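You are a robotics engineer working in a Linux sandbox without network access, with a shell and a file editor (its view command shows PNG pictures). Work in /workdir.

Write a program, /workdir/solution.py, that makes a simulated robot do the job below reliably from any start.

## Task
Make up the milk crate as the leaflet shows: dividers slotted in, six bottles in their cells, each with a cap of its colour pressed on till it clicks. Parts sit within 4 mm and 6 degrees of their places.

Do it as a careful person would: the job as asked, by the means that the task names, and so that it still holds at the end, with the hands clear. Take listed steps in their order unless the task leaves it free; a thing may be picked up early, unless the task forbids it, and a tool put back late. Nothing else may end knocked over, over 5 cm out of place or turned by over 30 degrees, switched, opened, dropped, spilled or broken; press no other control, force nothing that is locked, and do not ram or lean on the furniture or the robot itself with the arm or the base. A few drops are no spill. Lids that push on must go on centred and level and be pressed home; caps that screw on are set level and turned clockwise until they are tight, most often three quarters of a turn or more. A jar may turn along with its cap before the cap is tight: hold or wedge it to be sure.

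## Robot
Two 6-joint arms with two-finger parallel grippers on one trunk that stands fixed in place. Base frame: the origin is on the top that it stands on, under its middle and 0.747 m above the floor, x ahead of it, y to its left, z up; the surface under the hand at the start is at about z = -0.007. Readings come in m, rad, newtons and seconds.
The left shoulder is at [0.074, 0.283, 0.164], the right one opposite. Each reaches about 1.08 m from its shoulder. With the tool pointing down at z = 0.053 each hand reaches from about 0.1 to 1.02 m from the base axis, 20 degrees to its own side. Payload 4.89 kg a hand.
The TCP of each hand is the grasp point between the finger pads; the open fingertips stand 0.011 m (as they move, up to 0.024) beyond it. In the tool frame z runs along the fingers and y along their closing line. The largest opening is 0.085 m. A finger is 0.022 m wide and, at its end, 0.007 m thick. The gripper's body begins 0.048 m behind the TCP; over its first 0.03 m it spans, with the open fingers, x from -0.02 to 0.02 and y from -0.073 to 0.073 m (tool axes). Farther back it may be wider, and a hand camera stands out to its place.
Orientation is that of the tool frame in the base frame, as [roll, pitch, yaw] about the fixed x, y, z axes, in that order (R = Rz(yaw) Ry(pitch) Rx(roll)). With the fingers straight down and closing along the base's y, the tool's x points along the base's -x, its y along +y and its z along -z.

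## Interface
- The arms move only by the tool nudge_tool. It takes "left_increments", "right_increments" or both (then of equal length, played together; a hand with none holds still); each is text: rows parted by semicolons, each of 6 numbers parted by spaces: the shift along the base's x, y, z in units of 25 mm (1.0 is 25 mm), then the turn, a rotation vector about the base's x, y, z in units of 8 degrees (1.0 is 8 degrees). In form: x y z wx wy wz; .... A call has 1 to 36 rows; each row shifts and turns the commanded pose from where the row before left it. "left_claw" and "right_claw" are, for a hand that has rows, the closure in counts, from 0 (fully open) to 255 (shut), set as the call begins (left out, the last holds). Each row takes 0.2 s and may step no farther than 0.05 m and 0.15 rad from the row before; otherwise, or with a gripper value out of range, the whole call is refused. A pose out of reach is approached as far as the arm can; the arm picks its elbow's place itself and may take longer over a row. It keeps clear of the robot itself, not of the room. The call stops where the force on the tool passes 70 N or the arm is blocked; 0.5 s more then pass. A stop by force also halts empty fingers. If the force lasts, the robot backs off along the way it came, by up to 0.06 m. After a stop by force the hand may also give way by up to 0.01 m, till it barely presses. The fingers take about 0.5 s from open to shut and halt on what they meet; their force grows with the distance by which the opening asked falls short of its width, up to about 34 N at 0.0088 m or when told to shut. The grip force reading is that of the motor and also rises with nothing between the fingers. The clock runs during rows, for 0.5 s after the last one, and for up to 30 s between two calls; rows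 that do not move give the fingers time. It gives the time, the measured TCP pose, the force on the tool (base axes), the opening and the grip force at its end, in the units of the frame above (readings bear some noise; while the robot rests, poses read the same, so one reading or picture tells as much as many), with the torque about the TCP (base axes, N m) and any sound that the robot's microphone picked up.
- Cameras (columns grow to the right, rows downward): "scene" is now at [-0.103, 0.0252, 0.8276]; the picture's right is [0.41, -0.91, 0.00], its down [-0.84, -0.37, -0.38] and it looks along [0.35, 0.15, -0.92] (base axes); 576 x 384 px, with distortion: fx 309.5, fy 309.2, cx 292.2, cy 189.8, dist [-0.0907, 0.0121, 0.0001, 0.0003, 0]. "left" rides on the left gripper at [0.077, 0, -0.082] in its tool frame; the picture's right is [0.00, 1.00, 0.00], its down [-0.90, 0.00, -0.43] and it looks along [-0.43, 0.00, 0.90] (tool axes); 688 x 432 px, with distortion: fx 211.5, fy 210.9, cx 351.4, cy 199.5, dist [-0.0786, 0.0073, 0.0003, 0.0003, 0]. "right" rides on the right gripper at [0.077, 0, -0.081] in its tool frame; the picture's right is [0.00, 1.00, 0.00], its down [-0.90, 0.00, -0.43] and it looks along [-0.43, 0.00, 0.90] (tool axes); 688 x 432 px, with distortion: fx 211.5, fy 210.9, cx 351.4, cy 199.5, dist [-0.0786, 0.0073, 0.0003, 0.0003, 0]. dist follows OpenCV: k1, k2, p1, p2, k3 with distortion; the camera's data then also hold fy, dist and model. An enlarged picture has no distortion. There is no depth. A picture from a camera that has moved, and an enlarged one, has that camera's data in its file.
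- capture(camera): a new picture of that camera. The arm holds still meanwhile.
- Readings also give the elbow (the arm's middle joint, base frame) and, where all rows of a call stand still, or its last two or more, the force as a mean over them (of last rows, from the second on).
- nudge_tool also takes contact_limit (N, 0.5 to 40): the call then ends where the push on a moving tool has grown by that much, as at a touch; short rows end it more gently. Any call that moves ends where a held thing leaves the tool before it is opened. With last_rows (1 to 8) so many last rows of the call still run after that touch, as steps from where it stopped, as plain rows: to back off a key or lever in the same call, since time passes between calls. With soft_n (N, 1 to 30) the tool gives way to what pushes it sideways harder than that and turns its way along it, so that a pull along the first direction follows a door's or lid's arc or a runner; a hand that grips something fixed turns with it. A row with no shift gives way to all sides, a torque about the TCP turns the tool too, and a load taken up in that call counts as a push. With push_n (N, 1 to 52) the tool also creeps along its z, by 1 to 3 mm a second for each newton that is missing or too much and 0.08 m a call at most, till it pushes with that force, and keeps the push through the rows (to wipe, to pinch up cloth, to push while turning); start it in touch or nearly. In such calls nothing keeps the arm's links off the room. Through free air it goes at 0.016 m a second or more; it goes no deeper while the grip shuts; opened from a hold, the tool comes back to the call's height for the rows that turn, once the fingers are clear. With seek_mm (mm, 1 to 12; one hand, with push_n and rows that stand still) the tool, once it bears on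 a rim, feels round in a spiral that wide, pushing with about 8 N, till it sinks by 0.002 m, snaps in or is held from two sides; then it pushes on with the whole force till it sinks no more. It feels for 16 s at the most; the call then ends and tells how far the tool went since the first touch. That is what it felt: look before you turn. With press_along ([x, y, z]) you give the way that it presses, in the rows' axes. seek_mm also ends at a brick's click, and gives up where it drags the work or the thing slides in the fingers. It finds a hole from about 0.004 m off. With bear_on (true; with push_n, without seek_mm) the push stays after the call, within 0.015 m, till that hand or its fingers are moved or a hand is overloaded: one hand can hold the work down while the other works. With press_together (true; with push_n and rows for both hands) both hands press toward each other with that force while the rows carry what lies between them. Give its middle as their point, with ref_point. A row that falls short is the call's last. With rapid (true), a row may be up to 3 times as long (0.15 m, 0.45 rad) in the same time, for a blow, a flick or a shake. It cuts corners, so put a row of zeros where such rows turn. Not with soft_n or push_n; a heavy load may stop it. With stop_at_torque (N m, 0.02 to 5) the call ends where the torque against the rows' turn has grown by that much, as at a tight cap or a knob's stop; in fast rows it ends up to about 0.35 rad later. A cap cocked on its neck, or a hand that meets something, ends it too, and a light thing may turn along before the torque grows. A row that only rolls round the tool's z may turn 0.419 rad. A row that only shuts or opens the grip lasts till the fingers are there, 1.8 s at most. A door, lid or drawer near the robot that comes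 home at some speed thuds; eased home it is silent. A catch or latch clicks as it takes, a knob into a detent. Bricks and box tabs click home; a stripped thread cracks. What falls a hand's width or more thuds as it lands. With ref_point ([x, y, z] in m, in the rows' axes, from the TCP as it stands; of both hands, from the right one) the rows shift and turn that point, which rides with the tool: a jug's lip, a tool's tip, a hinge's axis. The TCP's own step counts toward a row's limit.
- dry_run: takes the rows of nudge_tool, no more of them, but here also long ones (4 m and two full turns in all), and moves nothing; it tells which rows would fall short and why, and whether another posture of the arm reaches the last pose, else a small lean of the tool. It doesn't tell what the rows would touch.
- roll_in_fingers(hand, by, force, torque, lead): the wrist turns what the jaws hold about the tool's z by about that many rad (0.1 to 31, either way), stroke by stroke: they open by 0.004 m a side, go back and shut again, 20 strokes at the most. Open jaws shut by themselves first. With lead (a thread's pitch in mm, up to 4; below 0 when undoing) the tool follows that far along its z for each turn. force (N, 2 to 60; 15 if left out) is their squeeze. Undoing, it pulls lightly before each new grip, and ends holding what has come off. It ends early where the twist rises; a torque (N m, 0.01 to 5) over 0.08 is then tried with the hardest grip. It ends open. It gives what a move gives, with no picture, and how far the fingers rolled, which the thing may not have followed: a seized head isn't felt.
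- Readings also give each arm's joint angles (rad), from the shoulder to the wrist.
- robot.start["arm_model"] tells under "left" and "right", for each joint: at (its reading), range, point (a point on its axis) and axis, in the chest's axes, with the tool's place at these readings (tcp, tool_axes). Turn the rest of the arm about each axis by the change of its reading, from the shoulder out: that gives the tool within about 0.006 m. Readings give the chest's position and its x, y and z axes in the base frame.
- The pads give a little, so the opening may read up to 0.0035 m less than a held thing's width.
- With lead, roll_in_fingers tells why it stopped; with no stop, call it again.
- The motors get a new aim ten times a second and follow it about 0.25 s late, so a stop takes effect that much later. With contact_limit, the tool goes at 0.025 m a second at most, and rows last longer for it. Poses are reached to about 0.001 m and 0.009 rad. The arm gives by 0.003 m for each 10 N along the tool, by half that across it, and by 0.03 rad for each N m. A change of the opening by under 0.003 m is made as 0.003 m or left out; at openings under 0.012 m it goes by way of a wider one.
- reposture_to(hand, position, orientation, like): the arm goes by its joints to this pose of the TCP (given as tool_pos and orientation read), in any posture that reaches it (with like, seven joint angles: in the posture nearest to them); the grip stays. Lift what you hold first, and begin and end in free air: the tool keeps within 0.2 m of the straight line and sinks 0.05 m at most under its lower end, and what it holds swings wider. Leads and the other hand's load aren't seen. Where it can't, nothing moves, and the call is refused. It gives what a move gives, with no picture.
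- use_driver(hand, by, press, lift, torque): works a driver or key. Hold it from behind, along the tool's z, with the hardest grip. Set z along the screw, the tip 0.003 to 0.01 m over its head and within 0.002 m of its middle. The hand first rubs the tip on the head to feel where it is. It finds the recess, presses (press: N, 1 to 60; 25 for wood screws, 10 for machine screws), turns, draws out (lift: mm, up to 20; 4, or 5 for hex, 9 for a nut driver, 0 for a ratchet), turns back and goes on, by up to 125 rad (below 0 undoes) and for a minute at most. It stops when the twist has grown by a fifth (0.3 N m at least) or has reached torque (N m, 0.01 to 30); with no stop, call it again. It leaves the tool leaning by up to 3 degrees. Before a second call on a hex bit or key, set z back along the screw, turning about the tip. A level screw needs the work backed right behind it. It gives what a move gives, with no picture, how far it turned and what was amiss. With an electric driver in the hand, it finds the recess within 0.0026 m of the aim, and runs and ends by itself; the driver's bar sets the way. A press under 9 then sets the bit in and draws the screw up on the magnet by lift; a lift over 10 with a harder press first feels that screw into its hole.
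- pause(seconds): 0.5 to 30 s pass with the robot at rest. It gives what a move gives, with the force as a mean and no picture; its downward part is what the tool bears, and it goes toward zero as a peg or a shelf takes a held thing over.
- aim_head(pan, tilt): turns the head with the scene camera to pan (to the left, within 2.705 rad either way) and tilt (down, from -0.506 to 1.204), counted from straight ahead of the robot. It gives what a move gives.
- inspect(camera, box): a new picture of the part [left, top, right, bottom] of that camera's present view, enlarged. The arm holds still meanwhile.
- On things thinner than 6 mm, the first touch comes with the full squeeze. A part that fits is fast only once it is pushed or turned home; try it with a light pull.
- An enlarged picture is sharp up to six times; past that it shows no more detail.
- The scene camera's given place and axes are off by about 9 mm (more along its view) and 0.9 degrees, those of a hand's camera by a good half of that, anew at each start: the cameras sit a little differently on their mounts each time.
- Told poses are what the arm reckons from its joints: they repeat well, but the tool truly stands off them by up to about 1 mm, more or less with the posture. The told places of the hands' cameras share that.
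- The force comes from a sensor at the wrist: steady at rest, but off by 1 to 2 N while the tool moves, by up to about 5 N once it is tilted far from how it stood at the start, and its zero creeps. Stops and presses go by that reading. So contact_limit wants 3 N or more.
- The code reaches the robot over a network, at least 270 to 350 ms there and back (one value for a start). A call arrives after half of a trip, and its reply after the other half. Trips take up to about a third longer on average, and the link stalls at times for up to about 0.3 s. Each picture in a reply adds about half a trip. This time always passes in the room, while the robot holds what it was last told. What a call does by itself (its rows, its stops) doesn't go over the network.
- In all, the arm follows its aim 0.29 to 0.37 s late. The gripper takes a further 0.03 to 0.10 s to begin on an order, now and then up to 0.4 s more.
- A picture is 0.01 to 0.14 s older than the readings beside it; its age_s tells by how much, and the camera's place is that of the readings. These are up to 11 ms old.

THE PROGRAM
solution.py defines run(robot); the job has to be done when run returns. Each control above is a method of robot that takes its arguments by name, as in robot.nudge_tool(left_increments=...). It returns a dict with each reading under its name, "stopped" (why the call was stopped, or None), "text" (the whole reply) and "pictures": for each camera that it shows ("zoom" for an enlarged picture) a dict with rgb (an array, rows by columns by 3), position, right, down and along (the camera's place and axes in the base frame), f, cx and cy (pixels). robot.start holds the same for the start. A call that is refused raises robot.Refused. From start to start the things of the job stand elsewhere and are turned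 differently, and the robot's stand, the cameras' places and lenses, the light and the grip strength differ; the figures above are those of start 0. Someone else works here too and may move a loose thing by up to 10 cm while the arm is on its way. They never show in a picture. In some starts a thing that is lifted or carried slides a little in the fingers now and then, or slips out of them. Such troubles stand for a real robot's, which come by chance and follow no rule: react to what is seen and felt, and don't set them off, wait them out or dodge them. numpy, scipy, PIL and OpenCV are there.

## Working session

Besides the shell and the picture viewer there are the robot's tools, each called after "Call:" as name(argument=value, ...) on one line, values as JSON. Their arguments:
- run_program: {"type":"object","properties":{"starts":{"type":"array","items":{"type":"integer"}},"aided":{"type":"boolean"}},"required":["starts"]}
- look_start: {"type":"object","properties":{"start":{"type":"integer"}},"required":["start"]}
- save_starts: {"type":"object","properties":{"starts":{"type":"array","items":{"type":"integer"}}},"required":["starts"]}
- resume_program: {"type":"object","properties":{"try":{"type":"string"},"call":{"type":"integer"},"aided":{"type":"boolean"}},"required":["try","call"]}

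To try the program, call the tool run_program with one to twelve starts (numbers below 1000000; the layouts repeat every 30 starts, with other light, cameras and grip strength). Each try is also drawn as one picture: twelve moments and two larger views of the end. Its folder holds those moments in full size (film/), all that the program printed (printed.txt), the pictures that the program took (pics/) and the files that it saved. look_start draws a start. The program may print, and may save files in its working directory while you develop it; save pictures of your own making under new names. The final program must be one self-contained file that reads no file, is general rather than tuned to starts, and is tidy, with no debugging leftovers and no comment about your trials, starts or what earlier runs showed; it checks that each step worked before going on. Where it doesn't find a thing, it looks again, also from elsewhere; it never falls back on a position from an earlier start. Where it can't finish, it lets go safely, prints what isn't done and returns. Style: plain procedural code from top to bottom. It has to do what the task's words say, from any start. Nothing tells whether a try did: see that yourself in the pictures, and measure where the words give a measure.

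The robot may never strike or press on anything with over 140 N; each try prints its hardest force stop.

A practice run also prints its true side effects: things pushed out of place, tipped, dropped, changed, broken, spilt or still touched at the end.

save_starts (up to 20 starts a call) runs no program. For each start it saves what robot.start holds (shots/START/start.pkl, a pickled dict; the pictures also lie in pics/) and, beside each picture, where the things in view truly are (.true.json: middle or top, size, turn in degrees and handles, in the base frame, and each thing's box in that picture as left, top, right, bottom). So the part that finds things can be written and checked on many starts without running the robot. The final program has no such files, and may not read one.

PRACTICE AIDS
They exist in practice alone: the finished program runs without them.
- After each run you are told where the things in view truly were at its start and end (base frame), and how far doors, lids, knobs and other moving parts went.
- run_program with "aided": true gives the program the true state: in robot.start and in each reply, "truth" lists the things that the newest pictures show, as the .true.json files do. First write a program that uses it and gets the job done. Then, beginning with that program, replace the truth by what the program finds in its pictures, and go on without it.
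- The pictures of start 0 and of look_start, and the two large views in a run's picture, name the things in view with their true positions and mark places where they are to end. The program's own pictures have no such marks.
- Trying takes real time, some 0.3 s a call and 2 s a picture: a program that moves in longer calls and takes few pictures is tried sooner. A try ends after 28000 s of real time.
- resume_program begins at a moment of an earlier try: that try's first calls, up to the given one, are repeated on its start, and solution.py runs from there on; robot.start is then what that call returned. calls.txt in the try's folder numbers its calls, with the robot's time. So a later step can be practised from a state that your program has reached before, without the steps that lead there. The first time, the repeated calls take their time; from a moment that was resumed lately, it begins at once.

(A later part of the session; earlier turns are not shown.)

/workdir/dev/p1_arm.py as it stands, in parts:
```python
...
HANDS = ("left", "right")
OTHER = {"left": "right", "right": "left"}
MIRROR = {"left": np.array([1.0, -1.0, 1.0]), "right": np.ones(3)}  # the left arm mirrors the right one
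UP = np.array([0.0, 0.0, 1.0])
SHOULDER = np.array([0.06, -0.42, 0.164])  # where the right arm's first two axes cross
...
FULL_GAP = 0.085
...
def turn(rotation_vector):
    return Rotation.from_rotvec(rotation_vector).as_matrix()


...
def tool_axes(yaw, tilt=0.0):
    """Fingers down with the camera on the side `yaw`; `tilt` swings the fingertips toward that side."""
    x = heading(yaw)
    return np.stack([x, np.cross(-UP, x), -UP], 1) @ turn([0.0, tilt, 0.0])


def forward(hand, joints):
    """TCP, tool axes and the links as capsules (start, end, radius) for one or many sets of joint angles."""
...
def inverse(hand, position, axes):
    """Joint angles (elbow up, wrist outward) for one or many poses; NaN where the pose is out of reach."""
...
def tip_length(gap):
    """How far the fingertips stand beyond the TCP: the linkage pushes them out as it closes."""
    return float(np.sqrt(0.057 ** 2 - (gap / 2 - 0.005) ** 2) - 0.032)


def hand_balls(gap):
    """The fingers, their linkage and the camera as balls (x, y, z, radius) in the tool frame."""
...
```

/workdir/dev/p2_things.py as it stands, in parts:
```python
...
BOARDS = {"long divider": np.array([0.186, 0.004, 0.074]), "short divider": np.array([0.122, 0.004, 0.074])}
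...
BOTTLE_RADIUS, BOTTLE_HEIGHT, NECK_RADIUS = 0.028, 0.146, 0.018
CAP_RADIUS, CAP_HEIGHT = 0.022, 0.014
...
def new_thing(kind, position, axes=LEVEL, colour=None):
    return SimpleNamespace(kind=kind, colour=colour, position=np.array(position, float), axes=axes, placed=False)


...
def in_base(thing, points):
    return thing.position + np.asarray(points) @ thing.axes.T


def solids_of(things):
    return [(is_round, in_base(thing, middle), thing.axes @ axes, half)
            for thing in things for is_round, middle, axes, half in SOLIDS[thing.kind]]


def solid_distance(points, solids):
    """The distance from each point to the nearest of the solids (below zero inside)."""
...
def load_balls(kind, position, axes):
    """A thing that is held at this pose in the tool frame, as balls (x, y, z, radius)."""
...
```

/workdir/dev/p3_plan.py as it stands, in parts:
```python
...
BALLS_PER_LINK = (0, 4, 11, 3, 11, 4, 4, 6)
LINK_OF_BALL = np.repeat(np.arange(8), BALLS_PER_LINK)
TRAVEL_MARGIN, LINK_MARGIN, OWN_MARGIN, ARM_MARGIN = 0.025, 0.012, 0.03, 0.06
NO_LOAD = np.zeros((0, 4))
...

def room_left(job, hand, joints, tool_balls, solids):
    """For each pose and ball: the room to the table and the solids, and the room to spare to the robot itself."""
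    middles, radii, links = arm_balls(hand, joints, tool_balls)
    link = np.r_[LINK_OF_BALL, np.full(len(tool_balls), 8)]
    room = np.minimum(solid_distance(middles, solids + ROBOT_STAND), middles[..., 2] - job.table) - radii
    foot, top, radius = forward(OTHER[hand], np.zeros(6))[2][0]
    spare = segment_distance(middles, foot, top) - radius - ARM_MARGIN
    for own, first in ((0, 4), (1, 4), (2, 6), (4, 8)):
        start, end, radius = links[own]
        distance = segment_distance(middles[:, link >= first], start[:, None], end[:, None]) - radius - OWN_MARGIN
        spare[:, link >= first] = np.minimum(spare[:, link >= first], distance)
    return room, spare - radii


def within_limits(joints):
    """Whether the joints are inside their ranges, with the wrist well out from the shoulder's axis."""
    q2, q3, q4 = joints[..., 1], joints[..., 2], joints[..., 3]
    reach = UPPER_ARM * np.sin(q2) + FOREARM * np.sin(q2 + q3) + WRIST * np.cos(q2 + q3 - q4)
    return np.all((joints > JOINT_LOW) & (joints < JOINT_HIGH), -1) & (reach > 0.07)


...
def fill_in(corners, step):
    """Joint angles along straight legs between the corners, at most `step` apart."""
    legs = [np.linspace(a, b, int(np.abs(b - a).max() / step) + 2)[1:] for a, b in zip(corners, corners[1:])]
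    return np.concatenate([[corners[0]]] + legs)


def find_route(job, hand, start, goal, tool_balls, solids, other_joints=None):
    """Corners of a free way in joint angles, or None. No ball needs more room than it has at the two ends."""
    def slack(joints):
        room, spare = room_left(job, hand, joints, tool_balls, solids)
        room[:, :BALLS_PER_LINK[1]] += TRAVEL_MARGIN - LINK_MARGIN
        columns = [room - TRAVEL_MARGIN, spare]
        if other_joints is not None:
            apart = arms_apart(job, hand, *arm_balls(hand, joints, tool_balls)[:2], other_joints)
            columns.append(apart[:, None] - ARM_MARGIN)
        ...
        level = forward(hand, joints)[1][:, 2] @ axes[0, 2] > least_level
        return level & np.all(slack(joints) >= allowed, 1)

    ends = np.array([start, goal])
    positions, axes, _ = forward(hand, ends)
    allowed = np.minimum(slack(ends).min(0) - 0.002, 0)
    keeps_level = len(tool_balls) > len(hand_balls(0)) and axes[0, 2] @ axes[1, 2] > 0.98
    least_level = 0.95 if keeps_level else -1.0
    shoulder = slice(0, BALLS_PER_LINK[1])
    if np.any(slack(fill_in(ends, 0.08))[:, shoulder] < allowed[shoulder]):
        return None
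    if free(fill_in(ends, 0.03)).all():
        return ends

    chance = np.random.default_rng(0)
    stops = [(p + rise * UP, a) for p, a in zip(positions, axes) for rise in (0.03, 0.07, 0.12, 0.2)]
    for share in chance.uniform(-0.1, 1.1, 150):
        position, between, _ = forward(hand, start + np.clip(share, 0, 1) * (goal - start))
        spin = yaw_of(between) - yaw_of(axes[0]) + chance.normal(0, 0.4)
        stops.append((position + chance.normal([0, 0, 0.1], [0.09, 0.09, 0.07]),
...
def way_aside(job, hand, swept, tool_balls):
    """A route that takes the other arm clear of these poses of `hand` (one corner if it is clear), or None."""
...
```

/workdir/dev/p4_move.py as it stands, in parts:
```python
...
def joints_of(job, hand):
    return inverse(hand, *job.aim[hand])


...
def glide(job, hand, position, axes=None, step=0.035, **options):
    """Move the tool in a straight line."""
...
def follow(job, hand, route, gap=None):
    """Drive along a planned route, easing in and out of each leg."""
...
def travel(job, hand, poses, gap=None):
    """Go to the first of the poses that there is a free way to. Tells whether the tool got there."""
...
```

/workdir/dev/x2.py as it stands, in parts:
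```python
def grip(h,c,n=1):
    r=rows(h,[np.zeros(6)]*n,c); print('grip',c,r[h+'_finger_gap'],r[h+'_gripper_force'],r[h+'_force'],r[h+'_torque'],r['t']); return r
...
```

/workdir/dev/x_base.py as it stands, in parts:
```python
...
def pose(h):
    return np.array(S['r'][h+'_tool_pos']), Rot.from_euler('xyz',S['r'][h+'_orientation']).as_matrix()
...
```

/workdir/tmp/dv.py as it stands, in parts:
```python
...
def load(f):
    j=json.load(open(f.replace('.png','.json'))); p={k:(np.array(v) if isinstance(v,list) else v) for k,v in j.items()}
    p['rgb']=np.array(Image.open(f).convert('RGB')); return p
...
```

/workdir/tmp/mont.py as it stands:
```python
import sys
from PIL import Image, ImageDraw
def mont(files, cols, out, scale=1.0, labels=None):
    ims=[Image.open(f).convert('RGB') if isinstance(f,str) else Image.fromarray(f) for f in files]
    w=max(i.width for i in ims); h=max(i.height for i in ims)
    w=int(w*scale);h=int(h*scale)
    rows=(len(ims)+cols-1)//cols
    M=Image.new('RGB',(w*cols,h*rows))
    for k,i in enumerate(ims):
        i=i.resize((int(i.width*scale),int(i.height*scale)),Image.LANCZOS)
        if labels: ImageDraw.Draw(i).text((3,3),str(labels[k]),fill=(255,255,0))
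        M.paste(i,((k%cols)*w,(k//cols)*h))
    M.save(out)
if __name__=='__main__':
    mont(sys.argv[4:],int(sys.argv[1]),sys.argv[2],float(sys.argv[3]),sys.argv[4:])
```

View /workdir/tmp/m1.png

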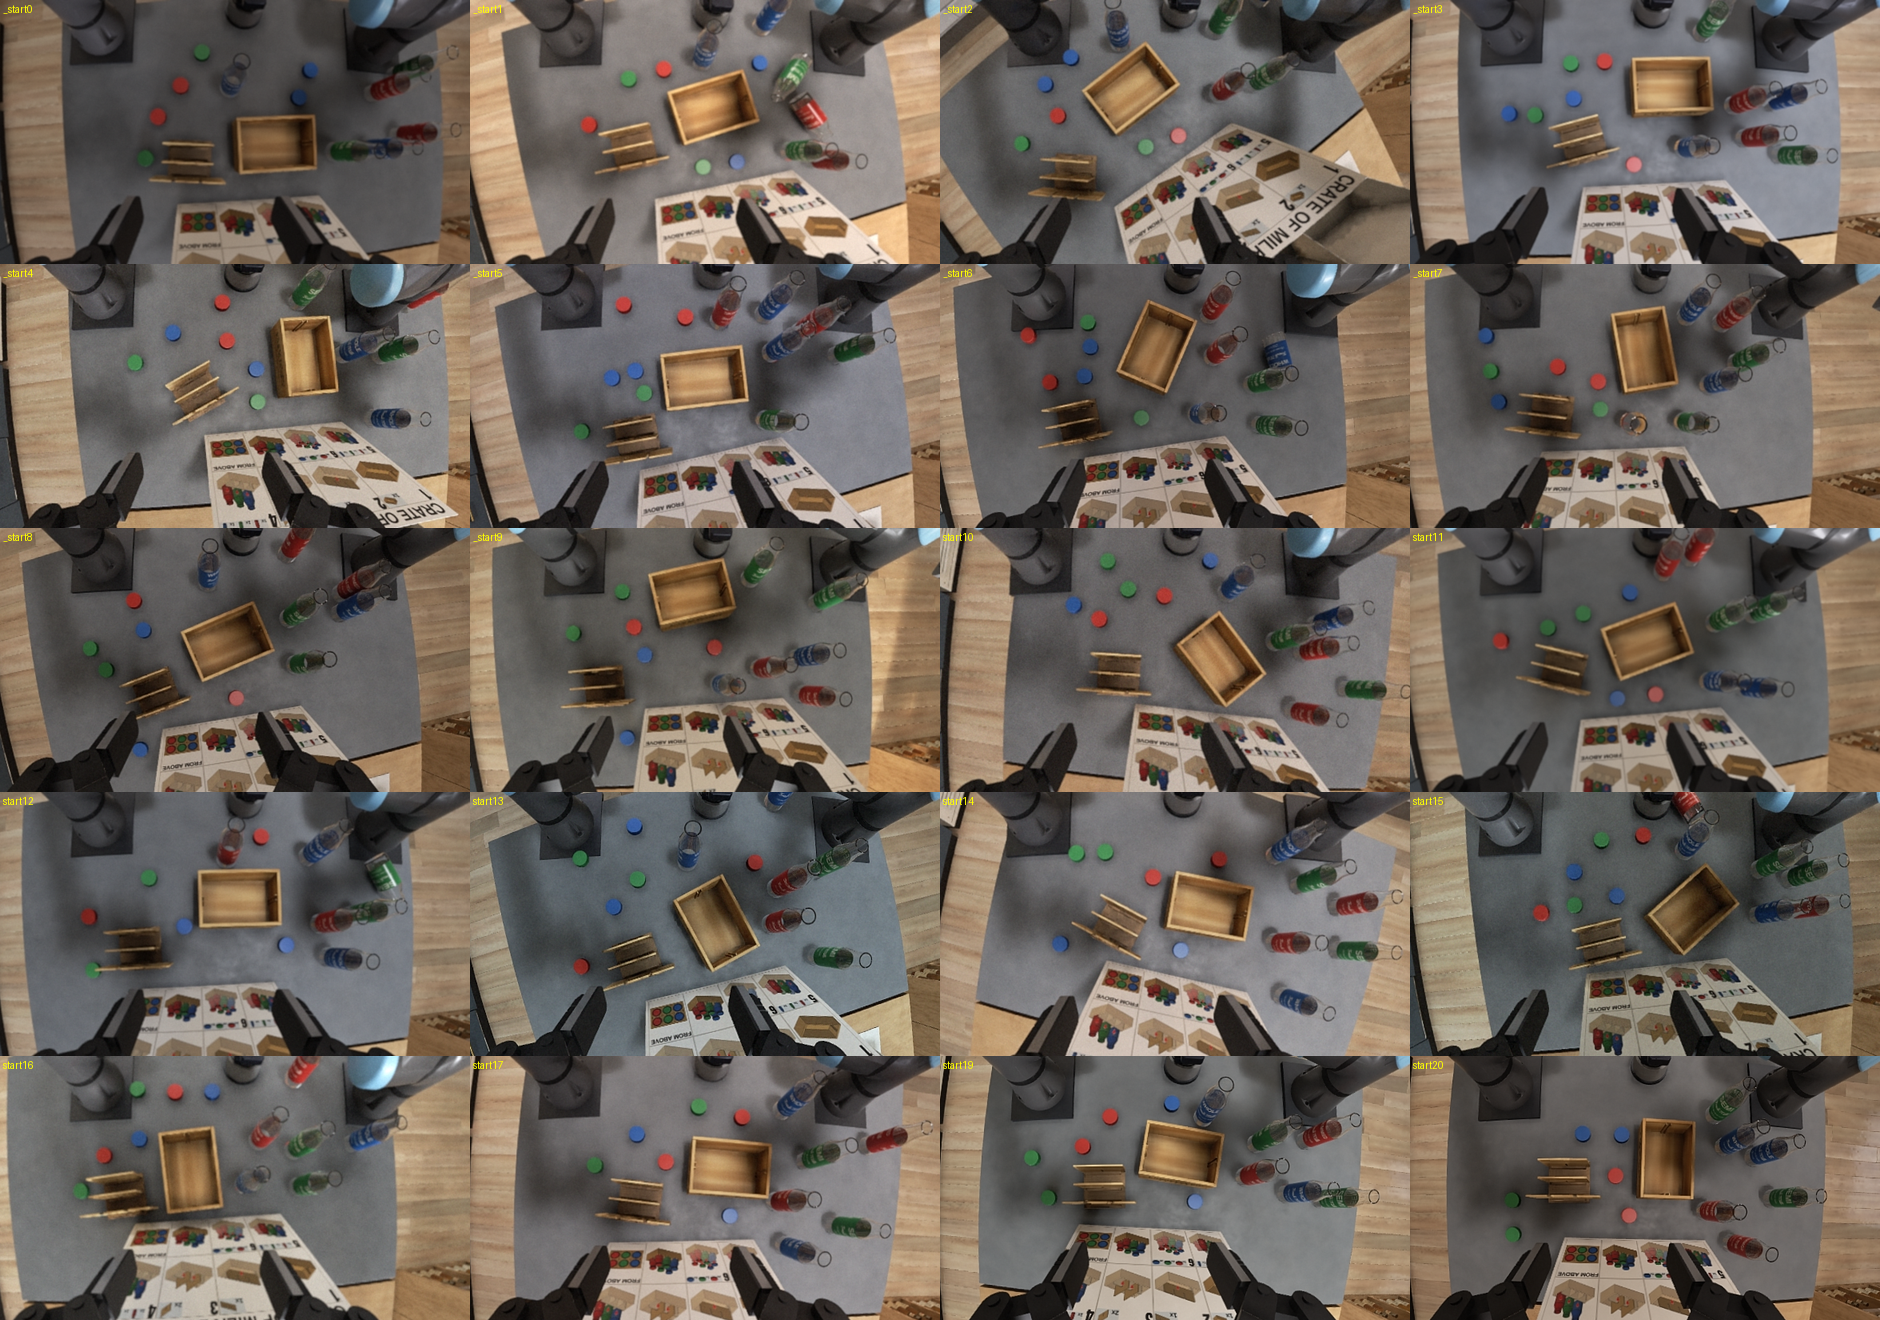

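```bash
cd /workdir && P=runs/005_start0/pics; ls $P | tr '\n' ' '; python3 tmp/mont.py 3 tmp/m1.png 0.9 $P/014*.png $P/018*.png $P/020*.png $P/024*.png $P/025*.png $P/038*.png $P/042*.png $P/043*.png $P/047*.png $P/048*.png $P/050*.png $P/051*.png;  python3 tmp/mont.py 3 tmp/m2.png 0.8 $P/069*.png $P/070*.png $P/076*.png $P/077*.png $P/088*.png $P/089*.png
```

```text
000_left.json 000_left.png 000_right.json 000_right.png 000_scene.json 000_scene.png 014_right.json 014_right.png 018_right.json 018_right.png 020_right.json 020_right.png 024_right.json 024_right.png 025_zoom.json 025_zoom.png 026_zoom.json 026_zoom.png 034_right.json 034_right.png 038_right.json 038_right.png 042_left.json 042_left.png 043_zoom.json 043_zoom.png 047_left.json 047_left.png 048_zoom.json 048_zoom.png 050_left.json 050_left.png 051_zoom.json 051_zoom.png 057_right.json 057_right.png 069_right.json 069_right.png 070_zoom.json 070_zoom.png 076_right.json 076_right.png 077_zoom.json 077_zoom.png 083_left.json 083_left.png 088_right.json 088_right.png 089_zoom.json 089_zoom.png 092_right.json 092_right.png 093_zoom.json 093_zoom.png 110_right.json 110_right.png 111_zoom.json 111_zoom.png 115_right.json 115_right.png 116_zoom.json 116_zoom.png 
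```

View /workdir/tmp/m1.png

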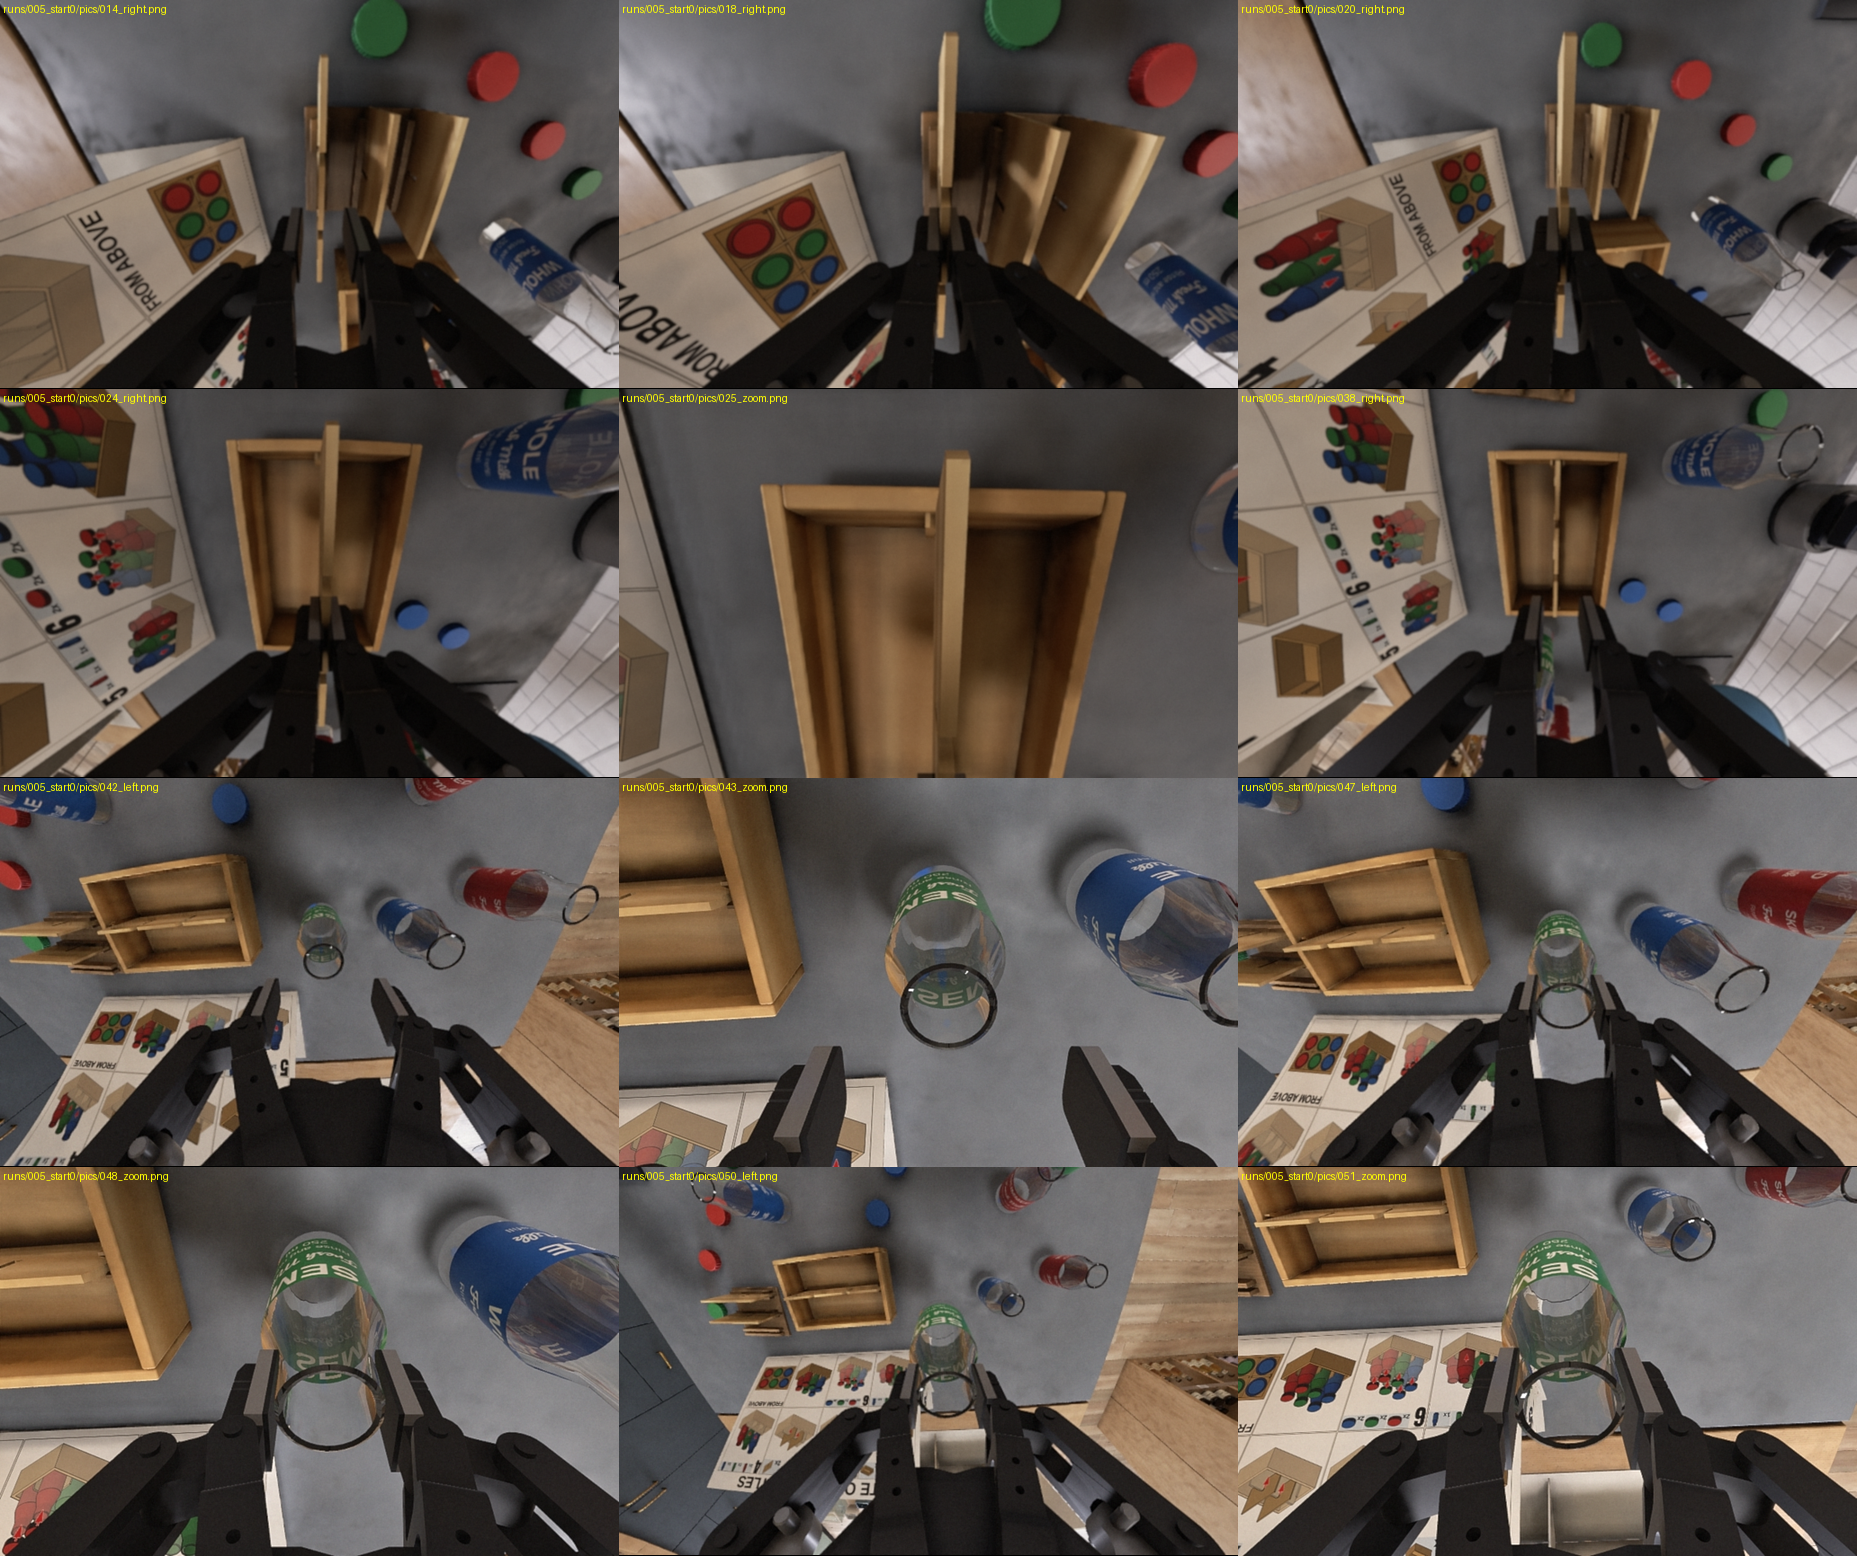

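View /workdir/tmp/m2.png

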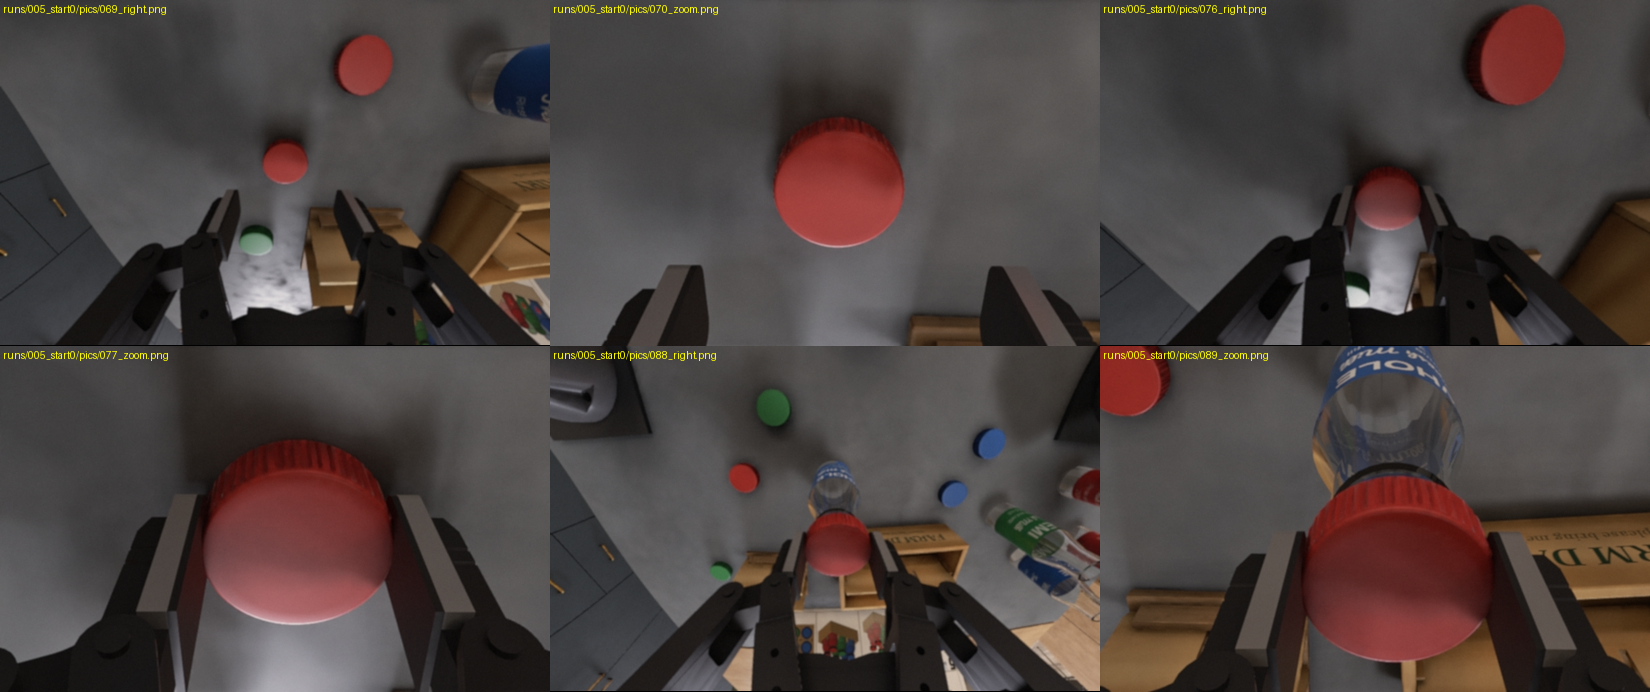

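```bash
cd /workdir
cat > dev/p7_grip.py <<'E'
# ---------------------------------------------------------------- choosing grips
# A hold is the pose of a thing in the tool frame. A grip is a hand, a hold, and the tool poses that lead to it.

WIDTH = {"long divider": 0.004, "short divider": 0.004, "bottle": 2 * NECK_RADIUS, "cap": 2 * CAP_RADIUS}
CRUISE = 0.18  # over the table: higher than all that stands on it
HOVER = 0.06


def is_upright(thing):
    return thing.axes[2, 2] > 0.9


def new_hold(tilt, height, width, depth, aside=0.0):
    """The pads pinch the thing's axis at `height`, `depth` behind their tips and `aside` from their middle."""
    axes = tool_axes(0.0, tilt).T
    position = np.array([aside, 0.0, tip_length(width) - depth]) - height * axes[:, 2]
    return SimpleNamespace(position=position, axes=axes, width=width, tilt=tilt)


def holds_for(thing):
    width = WIDTH[thing.kind]
    if thing.kind in BOARDS:
        return [new_hold(0.0, 0.06, width, 0.014)]
    if thing.kind == "cap":
        return [new_hold(tilt, 0.0075, width, 0.005 - 0.004 * abs(tilt), -0.006 * np.sign(tilt))
                for tilt in (0, 0.25, -0.25, 0.5, -0.5, 0.75, -0.75)]
    if is_upright(thing):
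        return [new_hold(tilt, 0.135, width, 0.012) for tilt in (0, 0.3, -0.3, 0.6, -0.6, 0.9, -0.9)]
    return [new_hold(tilt, 0.08, 2 * BOTTLE_RADIUS, 0.014) for tilt in (-1.0, -0.8, -1.25, -1.5)]


def tool_poses(kind, position, axes, hold):
    """The tool poses at which the held thing has this pose, or one that is alike."""
    spins = np.arange(0, 2 * np.pi - 0.01, np.pi if kind in BOARDS else np.pi / 12)
    tool = axes @ turn(spins[:, None] * UP) @ hold.axes.T
    return position - tool @ hold.position, tool


def clearance(job, hand, positions, axes, balls, solids):
    """For each tool pose the least room to the things about; -1 where the arm can't take that pose."""
    joints = inverse(hand, positions, axes)
    result = np.full(len(joints), -1.0)
    able = within_limits(joints)
    if able.any():
        room, spare = room_left(job, hand, joints[able], balls, solids, table=job.table - 0.02)
        room[:, BALLS_PER_LINK[1]:len(LINK_OF_BALL)] -= 0.008
        result[able] = np.where(spare.min(1) > 0, room.min(1), -1.0)
    return result


def obstacles(job, thing):
    """The solids that the hand has to keep off while it takes or sets this thing."""
    homes = ("crate", "rack", *BOARDS) if thing.kind in BOARDS else ()
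    return solids_of([other for other in job.things if other is not thing and other.kind not in homes])


def highest_lift(job, hand, position, axes, balls, solids, most):
    """How far, up to `most`, the tool can go straight up from this pose."""
    rises = np.linspace(0, max(most, 0), 12)
    room = clearance(job, hand, position + rises[:, None] * UP, np.array([axes] * 12), balls, solids)
    return rises[max(np.sum(np.cumprod(room > min(room[0] - 0.002, 0.004))) - 1, 0)]


def effort(start, goals):
    return np.linalg.norm((goals - start) * [1, 1, 1, 0.5, 0.5, 0.4], axis=-1)


def grips_on(job, thing):
    """The grips that have room at the thing, the best first."""
    grips, solids = [], obstacles(job, thing)
    for hand, hold in itertools.product(HANDS, holds_for(thing)):
        opening = min(hold.width + 0.022, FULL_GAP)
        positions, axes = tool_poses(thing.kind, thing.position, thing.axes, hold)
        offsets = [0, -0.5 * HOVER * axes[..., 2], -HOVER * axes[..., 2], 0.03 * UP]
        room = np.min([clearance(job, hand, positions + offset, axes, hand_balls(opening), solids)
                       for offset in offsets], 0)
        joints = inverse(hand, positions, axes)
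        costs = (4 * abs(hold.tilt - holds_for(thing)[0].tilt) + 100 * np.maximum(0.018 - room, 0)
                 + 0.3 * effort(joints_of(job, hand), joints) + np.maximum(1.2 - joints[:, 2], 0))
        grips += [SimpleNamespace(thing=thing, hand=hand, hold=hold, opening=opening, position=positions[i],
                                  axes=axes[i], cost=costs[i])
                  for i in np.flatnonzero((room > 0.003) & (np.abs(axes[:, 2, 1]) < 0.15))]
    return sorted(grips, key=lambda grip: grip.cost)


def settings(job, grip, goal, start):
    """The tool poses that set the held thing at the goal, the best first, each with the height to come from."""
    thing, hand, hold = grip.thing, grip.hand, grip.hold
    positions, axes = tool_poses(thing.kind, goal.position, goal.axes, hold)
    rise = max(job.table + CRUISE - goal.position[2], 0.08)
    balls, solids = hand_balls(hold.width + 0.012), obstacles(job, thing)
    room = np.min([clearance(job, hand, positions + height * UP, axes, balls, solids)
                   for height in (0, 0.03, rise)], 0)
    joints = inverse(hand, positions, axes)
    costs = 100 * np.maximum(0.015 - room, 0) + 0.5 * effort(start, joints)
    return [(positions[i], axes[i], rise) for i in np.argsort(costs) if room[i] > 0.002]


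def can_carry(job, grip, goal):
    """Whether the hand has a free way to the grip and from there to the goal. Sets the grip's first pose."""
    hand, thing = grip.hand, grip.thing
    solids, balls = solids_of(job.things), hand_balls(grip.opening)
    hover = grip.position - HOVER * grip.axes[:, 2]
    grip.lookout = hover + UP * highest_lift(job, hand, hover, grip.axes, balls, obstacles(job, thing),
                                             job.table + CRUISE + 0.025 - hover[2])
    lookout = inverse(hand, grip.lookout, grip.axes)
    if not shoulder_passes(job, hand, joints_of(job, hand), lookout, solids):
        return False
    others = solids_of([other for other in job.things if other is not thing])
    loaded = np.r_[hand_balls(grip.hold.width), load_balls(thing.kind, grip.hold.position, grip.hold.axes)]
    grip.lift = highest_lift(job, hand, grip.position, grip.axes, loaded, obstacles(job, thing),
                             max(job.table + CRUISE - thing.position[2], 0.03))
    lifted = inverse(hand, grip.position + grip.lift * UP, grip.axes)
    ends = [inverse(hand, position + rise * UP, axes) for position, axes, rise in settings(job, grip, goal, lifted)]
    ends = [end for end in ends if shoulder_passes(job, hand, lifted, end, others)]
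    if grip.lift < 0.02 or not ends:
        return False
    there = find_route(job, hand, joints_of(job, hand), lookout, balls, solids)
    back = None if there is None else find_route(job, hand, lifted, ends[0], loaded, others)
    if back is None:
        return False
    grip.swept = fill_in(np.concatenate([there, [inverse(hand, grip.position, grip.axes)], back]), 0.1)
    return way_aside(job, hand, grip.swept, loaded) is not None


def choose_grip(job, errands):
    """The best grip that serves one of the errands (thing, goal), with its goal; None where there is none."""
    options = [(grip, goal) for thing, goal in errands for grip in grips_on(job, thing)]
    options.sort(key=lambda option: option[0].cost - urgency(option[0].thing))
    return next(((grip, goal) for grip, goal in options if can_carry(job, grip, goal)), None)


def urgency(thing):
    """A bottle that stands within the sweep of a shoulder hinders that arm, so it goes first."""
    distance = min(np.linalg.norm((thing.position - SHOULDER * MIRROR[hand])[:2]) for hand in HANDS)
    return 1.0 if thing.kind == "bottle" and is_upright(thing) and distance < 0.26 else 0.0


E
python3 - <<'E'
import re
s=open('/workdir/dev/p3_plan.py').read()
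s=s.replace('''def room_left(job, hand, joints, tool_balls, solids):''','''def room_left(job, hand, joints, tool_balls, solids, table=None):''')
s=s.replace('''middles[..., 2] - job.table) - radii''','''middles[..., 2] - (table or job.table)) - radii''')
s=s.replace('''    shoulder = slice(0, BALLS_PER_LINK[1])
    if np.any(slack(fill_in(ends, 0.08))[:, shoulder] < allowed[shoulder]):
        return None
''','''    if not shoulder_passes(job, hand, start, goal, solids):
        return None
''')
s=s.replace('''def find_route(''','''def shoulder_passes(job, hand, start, goal, solids):
    """Whether the shoulder, which swings lower than a bottle's top, gets from the one pose to the other."""
    inner, outer, radius = forward(hand, np.linspace(start, goal, 60))[2][1]
    room = np.min([solid_distance(inner + share * (outer - inner), solids) for share in (0.33, 0.67, 1)], 0) - radius
    return room.min() >= min(LINK_MARGIN, room[0] - 0.002, room[-1] - 0.002)


def find_route(''')
open('/workdir/dev/p3_plan.py','w').write(s)
E
cat > tmp/plan_test.py <<'E'
import sys,time
exec(open('tmp/dv.py').read())
for f in ('p0_head','p1_arm','p2_things','p3_plan','p4_move','p7_grip'): exec(open(f'dev/{f}.py').read())
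D=sorted(glob.glob('runs/00[89]_start*')+glob.glob('runs/010_start*'),key=lambda d:int(d.split('start')[1]))
D=[d for d in D if os.path.exists(d+'/survey.pkl')]
def things_of(truth):
    T=[]; table=[t for t in truth if t['name']=='milk crate'][0]['foot_top_z'][0]
    for t in truth:
        k=[k for k in ('cap','bottle','crate','long divider','short divider') if k in t['name']]
        if not k: continue
        n=t['name']; col='green' if 'semi' in n or 'green' in n else 'blue' if 'whole' in n or 'blue' in n else 'red' if k[0] in('cap','bottle') else None
        R=turn(np.radians(t['yaw'])*UP); p=np.array([*t['centre'][:2],t['foot_top_z'][0]])
        if t['tilt']>45:
            R=R@turn([np.pi/2,0,0]); p=np.array(t['centre'])-R[:,2]*0.073
        if any(o.kind==k[0] and np.linalg.norm(o.position-p)<0.03 for o in T): continue
        T.append(new_thing(k[0],p,R,col))
    return T,table
class Fake:
    def nudge_tool(self,**k):
        h='left' if 'left_increments' in k else 'right'
        rows=np.array([r.split() for r in k[h+'_increments'].split(';')],float)
        p,R=self.pose[h]
        for r in rows: p=p+r[:3]*.025; R=turn(r[3:]*np.radians(8))@R
        self.pose[h]=p,R; self.t+=len(rows)*.2+.9
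        if h+'_claw' in k: self.gap[h]=.085*(1-k[h+'_claw']/255)
        return self.read()
    def read(self):
        r=dict(stopped=None,text='')
        for h in HANDS: r[h+'_tool_pos']=self.pose[h][0]; r[h+'_orientation']=Rotation.from_matrix(self.pose[h][1]).as_euler('xyz'); r[h+'_finger_gap']=self.gap[h]
        return r
for d in D:
    if len(sys.argv)>1 and d.split('start')[1] not in sys.argv[1:]: continue
    log,truth=pickle.load(open(d+'/survey.pkl','rb'))
    rb=Fake(); rb.pose=dict(log[0]['tool']); rb.gap={h:.085 for h in HANDS}; rb.t=0
    T,table=things_of(truth)
    job=SimpleNamespace(robot=rb,reading=rb.read(),heard='',table=table,things=T,load={h:NO_LOAD for h in HANDS},aim=dict(rb.pose))
    crate=[t for t in T if t.kind=='crate'][0]
    def G(k,c,x,y,z,a=0): return new_thing(k,in_base(crate,[x,y,z]),crate.axes@turn(a*UP),c)
    cols=list(zip(('blue','green','red'),(-.064,0,.064)))
    steps=[[G('long divider',None,0,0,.008)],[G('short divider',None,x,0,.008,np.pi/2) for x in(-.032,.032)]]+[[G('bottle',c,x,y,.008) for c,x in cols] for y in(.032,-.032)]+[[G('cap',c,x,y,.144) for c,x in cols for y in(.032,-.032)]]
    out=[];t0=time.time()
    for todo in steps:
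        while todo:
            t1=time.time()
            r=choose_grip(job,[(t,g) for g in todo for t in job.things if not t.placed and t.kind==g.kind and t.colour==g.colour])
            if r is None:
                out.append('FAIL%s(%.0fs)'%([(t.kind,t.position.round(3)[:2].tolist(),is_upright(t)) for g in todo for t in job.things if not t.placed and t.kind==g.kind and t.colour==g.colour],time.time()-t1)); break
            g,goal=r; h=g.hand
            follow(job,OTHER[h],way_aside(job,h,g.swept,hand_balls(.085)))
            ok=travel(job,h,[(g.lookout,g.axes)],g.opening)
            glide(job,h,g.position); job.things=[t for t in job.things if t is not g.thing]; job.load[h]=load_balls(g.thing.kind,g.hold.position,g.hold.axes); glide(job,h,g.position+g.lift*UP,gap=g.hold.width)
            ok2=travel(job,h,[(p+r*UP,a) for p,a,r in settings(job,g,goal,joints_of(job,h))])
            job.load[h]=NO_LOAD; goal.placed=True; job.things.append(goal); todo[:]=[x for x in todo if x is not goal]
            out.append(h[0].upper()+('' if g.hold.tilt==0 else '%+.2f'%g.hold.tilt)+('' if ok else '!a')+('' if ok2 else '!b')+('(%.0fs)'%(time.time()-t1) if time.time()-t1>3 else ''))
        out.append('|')
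    print(d.split('start')[1],' '.join(out),'cpu %.0f robot %.0f'%(time.time()-t0,rb.t),flush=True)
E
timeout 570 python3 tmp/plan_test.py
```

```text
0 R | R R | R R R | L L L+0.90 | L L L L L R | cpu 9 robot 157
1 R | R R | R R L | L FAIL[('bottle', [0.141, 0.263], np.False_), ('bottle', [0.255, 0.244], np.False_)](0s) | L L L L L R | cpu 8 robot 128Traceback (most recent call last):
  File "/workdir/tmp/plan_test.py", line 49, in <module>
    follow(job,OTHER[h],way_aside(job,h,g.swept,hand_balls(.085)))
    ~~~~~~^^^^^^^^^^^^^^^^^^^^^^^^^^^^^^^^^^^^^^^^^^^^^^^^^^^^^^^^
  File "<string>", line 59, in follow
TypeError: object of type 'NoneType' has no len()
```

```bash
cd /workdir && python3 - <<'E'
s=open('/workdir/dev/p7_grip.py').read()
s=s.replace('''    grip.swept = fill_in(np.concatenate([there, [inverse(hand, grip.position, grip.axes)], back]), 0.1)
    return way_aside(job, hand, grip.swept, loaded) is not None
''','''    swept = fill_in(np.concatenate([there, [inverse(hand, grip.position, grip.axes)], back]), 0.1)
    grip.aside = way_aside(job, hand, swept, loaded)
    return grip.aside is not None
''')
open('/workdir/dev/p7_grip.py','w').write(s)
s=open('/workdir/tmp/plan_test.py').read()
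s=s.replace("way_aside(job,h,g.swept,hand_balls(.085))","g.aside")
open('/workdir/tmp/plan_test.py','w').write(s)
E
(timeout 570 python3 tmp/plan_test.py 2 3 4 5 6 7 8 9 10 11 12 13 14 15 16 17 > tmp/o1.txt 2>&1 & timeout 570 python3 tmp/plan_test.py 19 20 21 22 23 24 25 26 27 29 31 34 36 42 45 58 > tmp/o2.txt 2>&1; wait); cat tmp/o1.txt tmp/o2.txt
```

```text
2 R | R R | R R(7s) R-0.30(11s) | R+0.30(13s) R-0.30(9s) FAIL[('bottle', [-0.059, 0.251], np.True_)](16s) | R R R R R-0.50 R-0.50 | cpu 63 robot 129
3 R | R R | L L L | L L L | L L L L L L | cpu 9 robot 142
4 R | R R | R R FAIL[('bottle', [0.048, 0.546], np.True_), ('bottle', [-0.198, 0.259], np.False_)](0s) | L L+0.30 L+0.90 | L L L L R R-0.25 | cpu 9 robot 151
5 R | R R | R L L | L L L | L L L L L R | cpu 10 robot 158
6 R | R R | R R L | L L FAIL[('bottle', [0.324, 0.299], np.False_)](0s) | L L L L R R-0.50 | cpu 9 robot 141
7 R | R R | R R R | R R R | R R R R R+0.25 R+0.50 | cpu 9 robot 148
8 R | R R | R R R | R R R-0.30 | R R R R R L | cpu 9 robot 150
9 R | R R | L L L | L L R-0.30 | R R R R L L | cpu 10 robot 156
10 R | R R | R R L | L L L | L L L L L L | cpu 10 robot 151
11 R | R R | R R R | R R L | L L L L L L | cpu 9 robot 144
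12 R | R R | R R L | L L FAIL[('bottle', [0.285, 0.462], np.False_)](0s) | L L R R R R-0.50 | cpu 9 robot 143
13 R | R R | R(6s) R(5s) R(6s) | R+0.30(19s) L+0.30!a!b(13s) R-0.90(14s) | R R R R L R-0.75 | cpu 70 robot 167
14 R | R R | R R L | L L L | L L L R R L-0.25 | cpu 9 robot 164
15 R | R R | R R-0.30 L | L R-0.30 FAIL[('bottle', [-0.064, 0.047], np.False_)](0s) | R R R R R R-0.50 | cpu 9 robot 145
16 R | R R | L L L | L L L | L L L L R R+0.75 | cpu 9 robot 153
17 R | R R | R R R | L L L+0.30 | L L L L R R-0.25 | cpu 9 robot 151
19 R | R R | R R L | L L R-0.30 | R L L L L-0.25 L-0.25 | cpu 10 robot 156
20 R | R R | R R R | R L L | L L L R R R | cpu 10 robot 151
21 R | R R | R(8s) R(4s) R-0.30(11s) | R-0.30(7s) FAIL[('bottle', [-0.044, 0.268], np.True_), ('bottle', [0.187, 0.487], np.True_)](7s) | R R R R R+0.25 R-0.25 | cpu 44 robot 134
22 R | R R | R L L | L L+0.30 L | L L L L L L | cpu 10 robot 143
23 R | R R | R L L | L L L | L L L R R R-0.50 | cpu 9 robot 157
24 R | R R | R L L | L L R | R R L L-0.25 L-0.25 R-0.50 | cpu 10 robot 173
25 R | R R | L L L | L R R | R R R L L-0.25 L-0.25 | cpu 9 robot 149
26 R | R L | R L L | L L L | L L L L R R+0.25 | cpu 9 robot 159
27 R | R R | R R R | R R R | R R R L L-0.25 L-0.25 | cpu 9 robot 154
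29 R | R R | R L L | L L L | L L R R-0.25 R-0.25 L-0.25 | cpu 9 robot 157
31 R | R R | R R L | L FAIL[('bottle', [0.263, 0.145], np.False_), ('bottle', [0.269, 0.228], np.False_)](0s) | L L L L R FAIL[('cap', [0.163, 0.158], np.True_)](2s) | cpu 10 robot 119
34 R | R R | R R FAIL[('bottle', [0.05, 0.544], np.True_), ('bottle', [-0.212, 0.301], np.False_)](0s) | L L+0.30 L+0.90 | L L L L R R-0.25 | cpu 9 robot 152
36 R | R R | R R L | L L FAIL[('bottle', [0.356, 0.282], np.False_)](0s) | L L L L R R-0.50 | cpu 9 robot 140
42 R | R R | R R L | L L L+0.30 | L L R R R R-0.50 | cpu 10 robot 155
45 R | R R | R R-0.30 L | L R-0.30 FAIL[('bottle', [0.014, 0.191], np.False_)](0s) | R R R R R R-0.50 | cpu 10 robot 145
58 R | R R | L!a L L | L L FAIL[('bottle', [0.167, 0.364], np.True_)](0s) | L L L R R R+0.50 | cpu 9 robot 130
```

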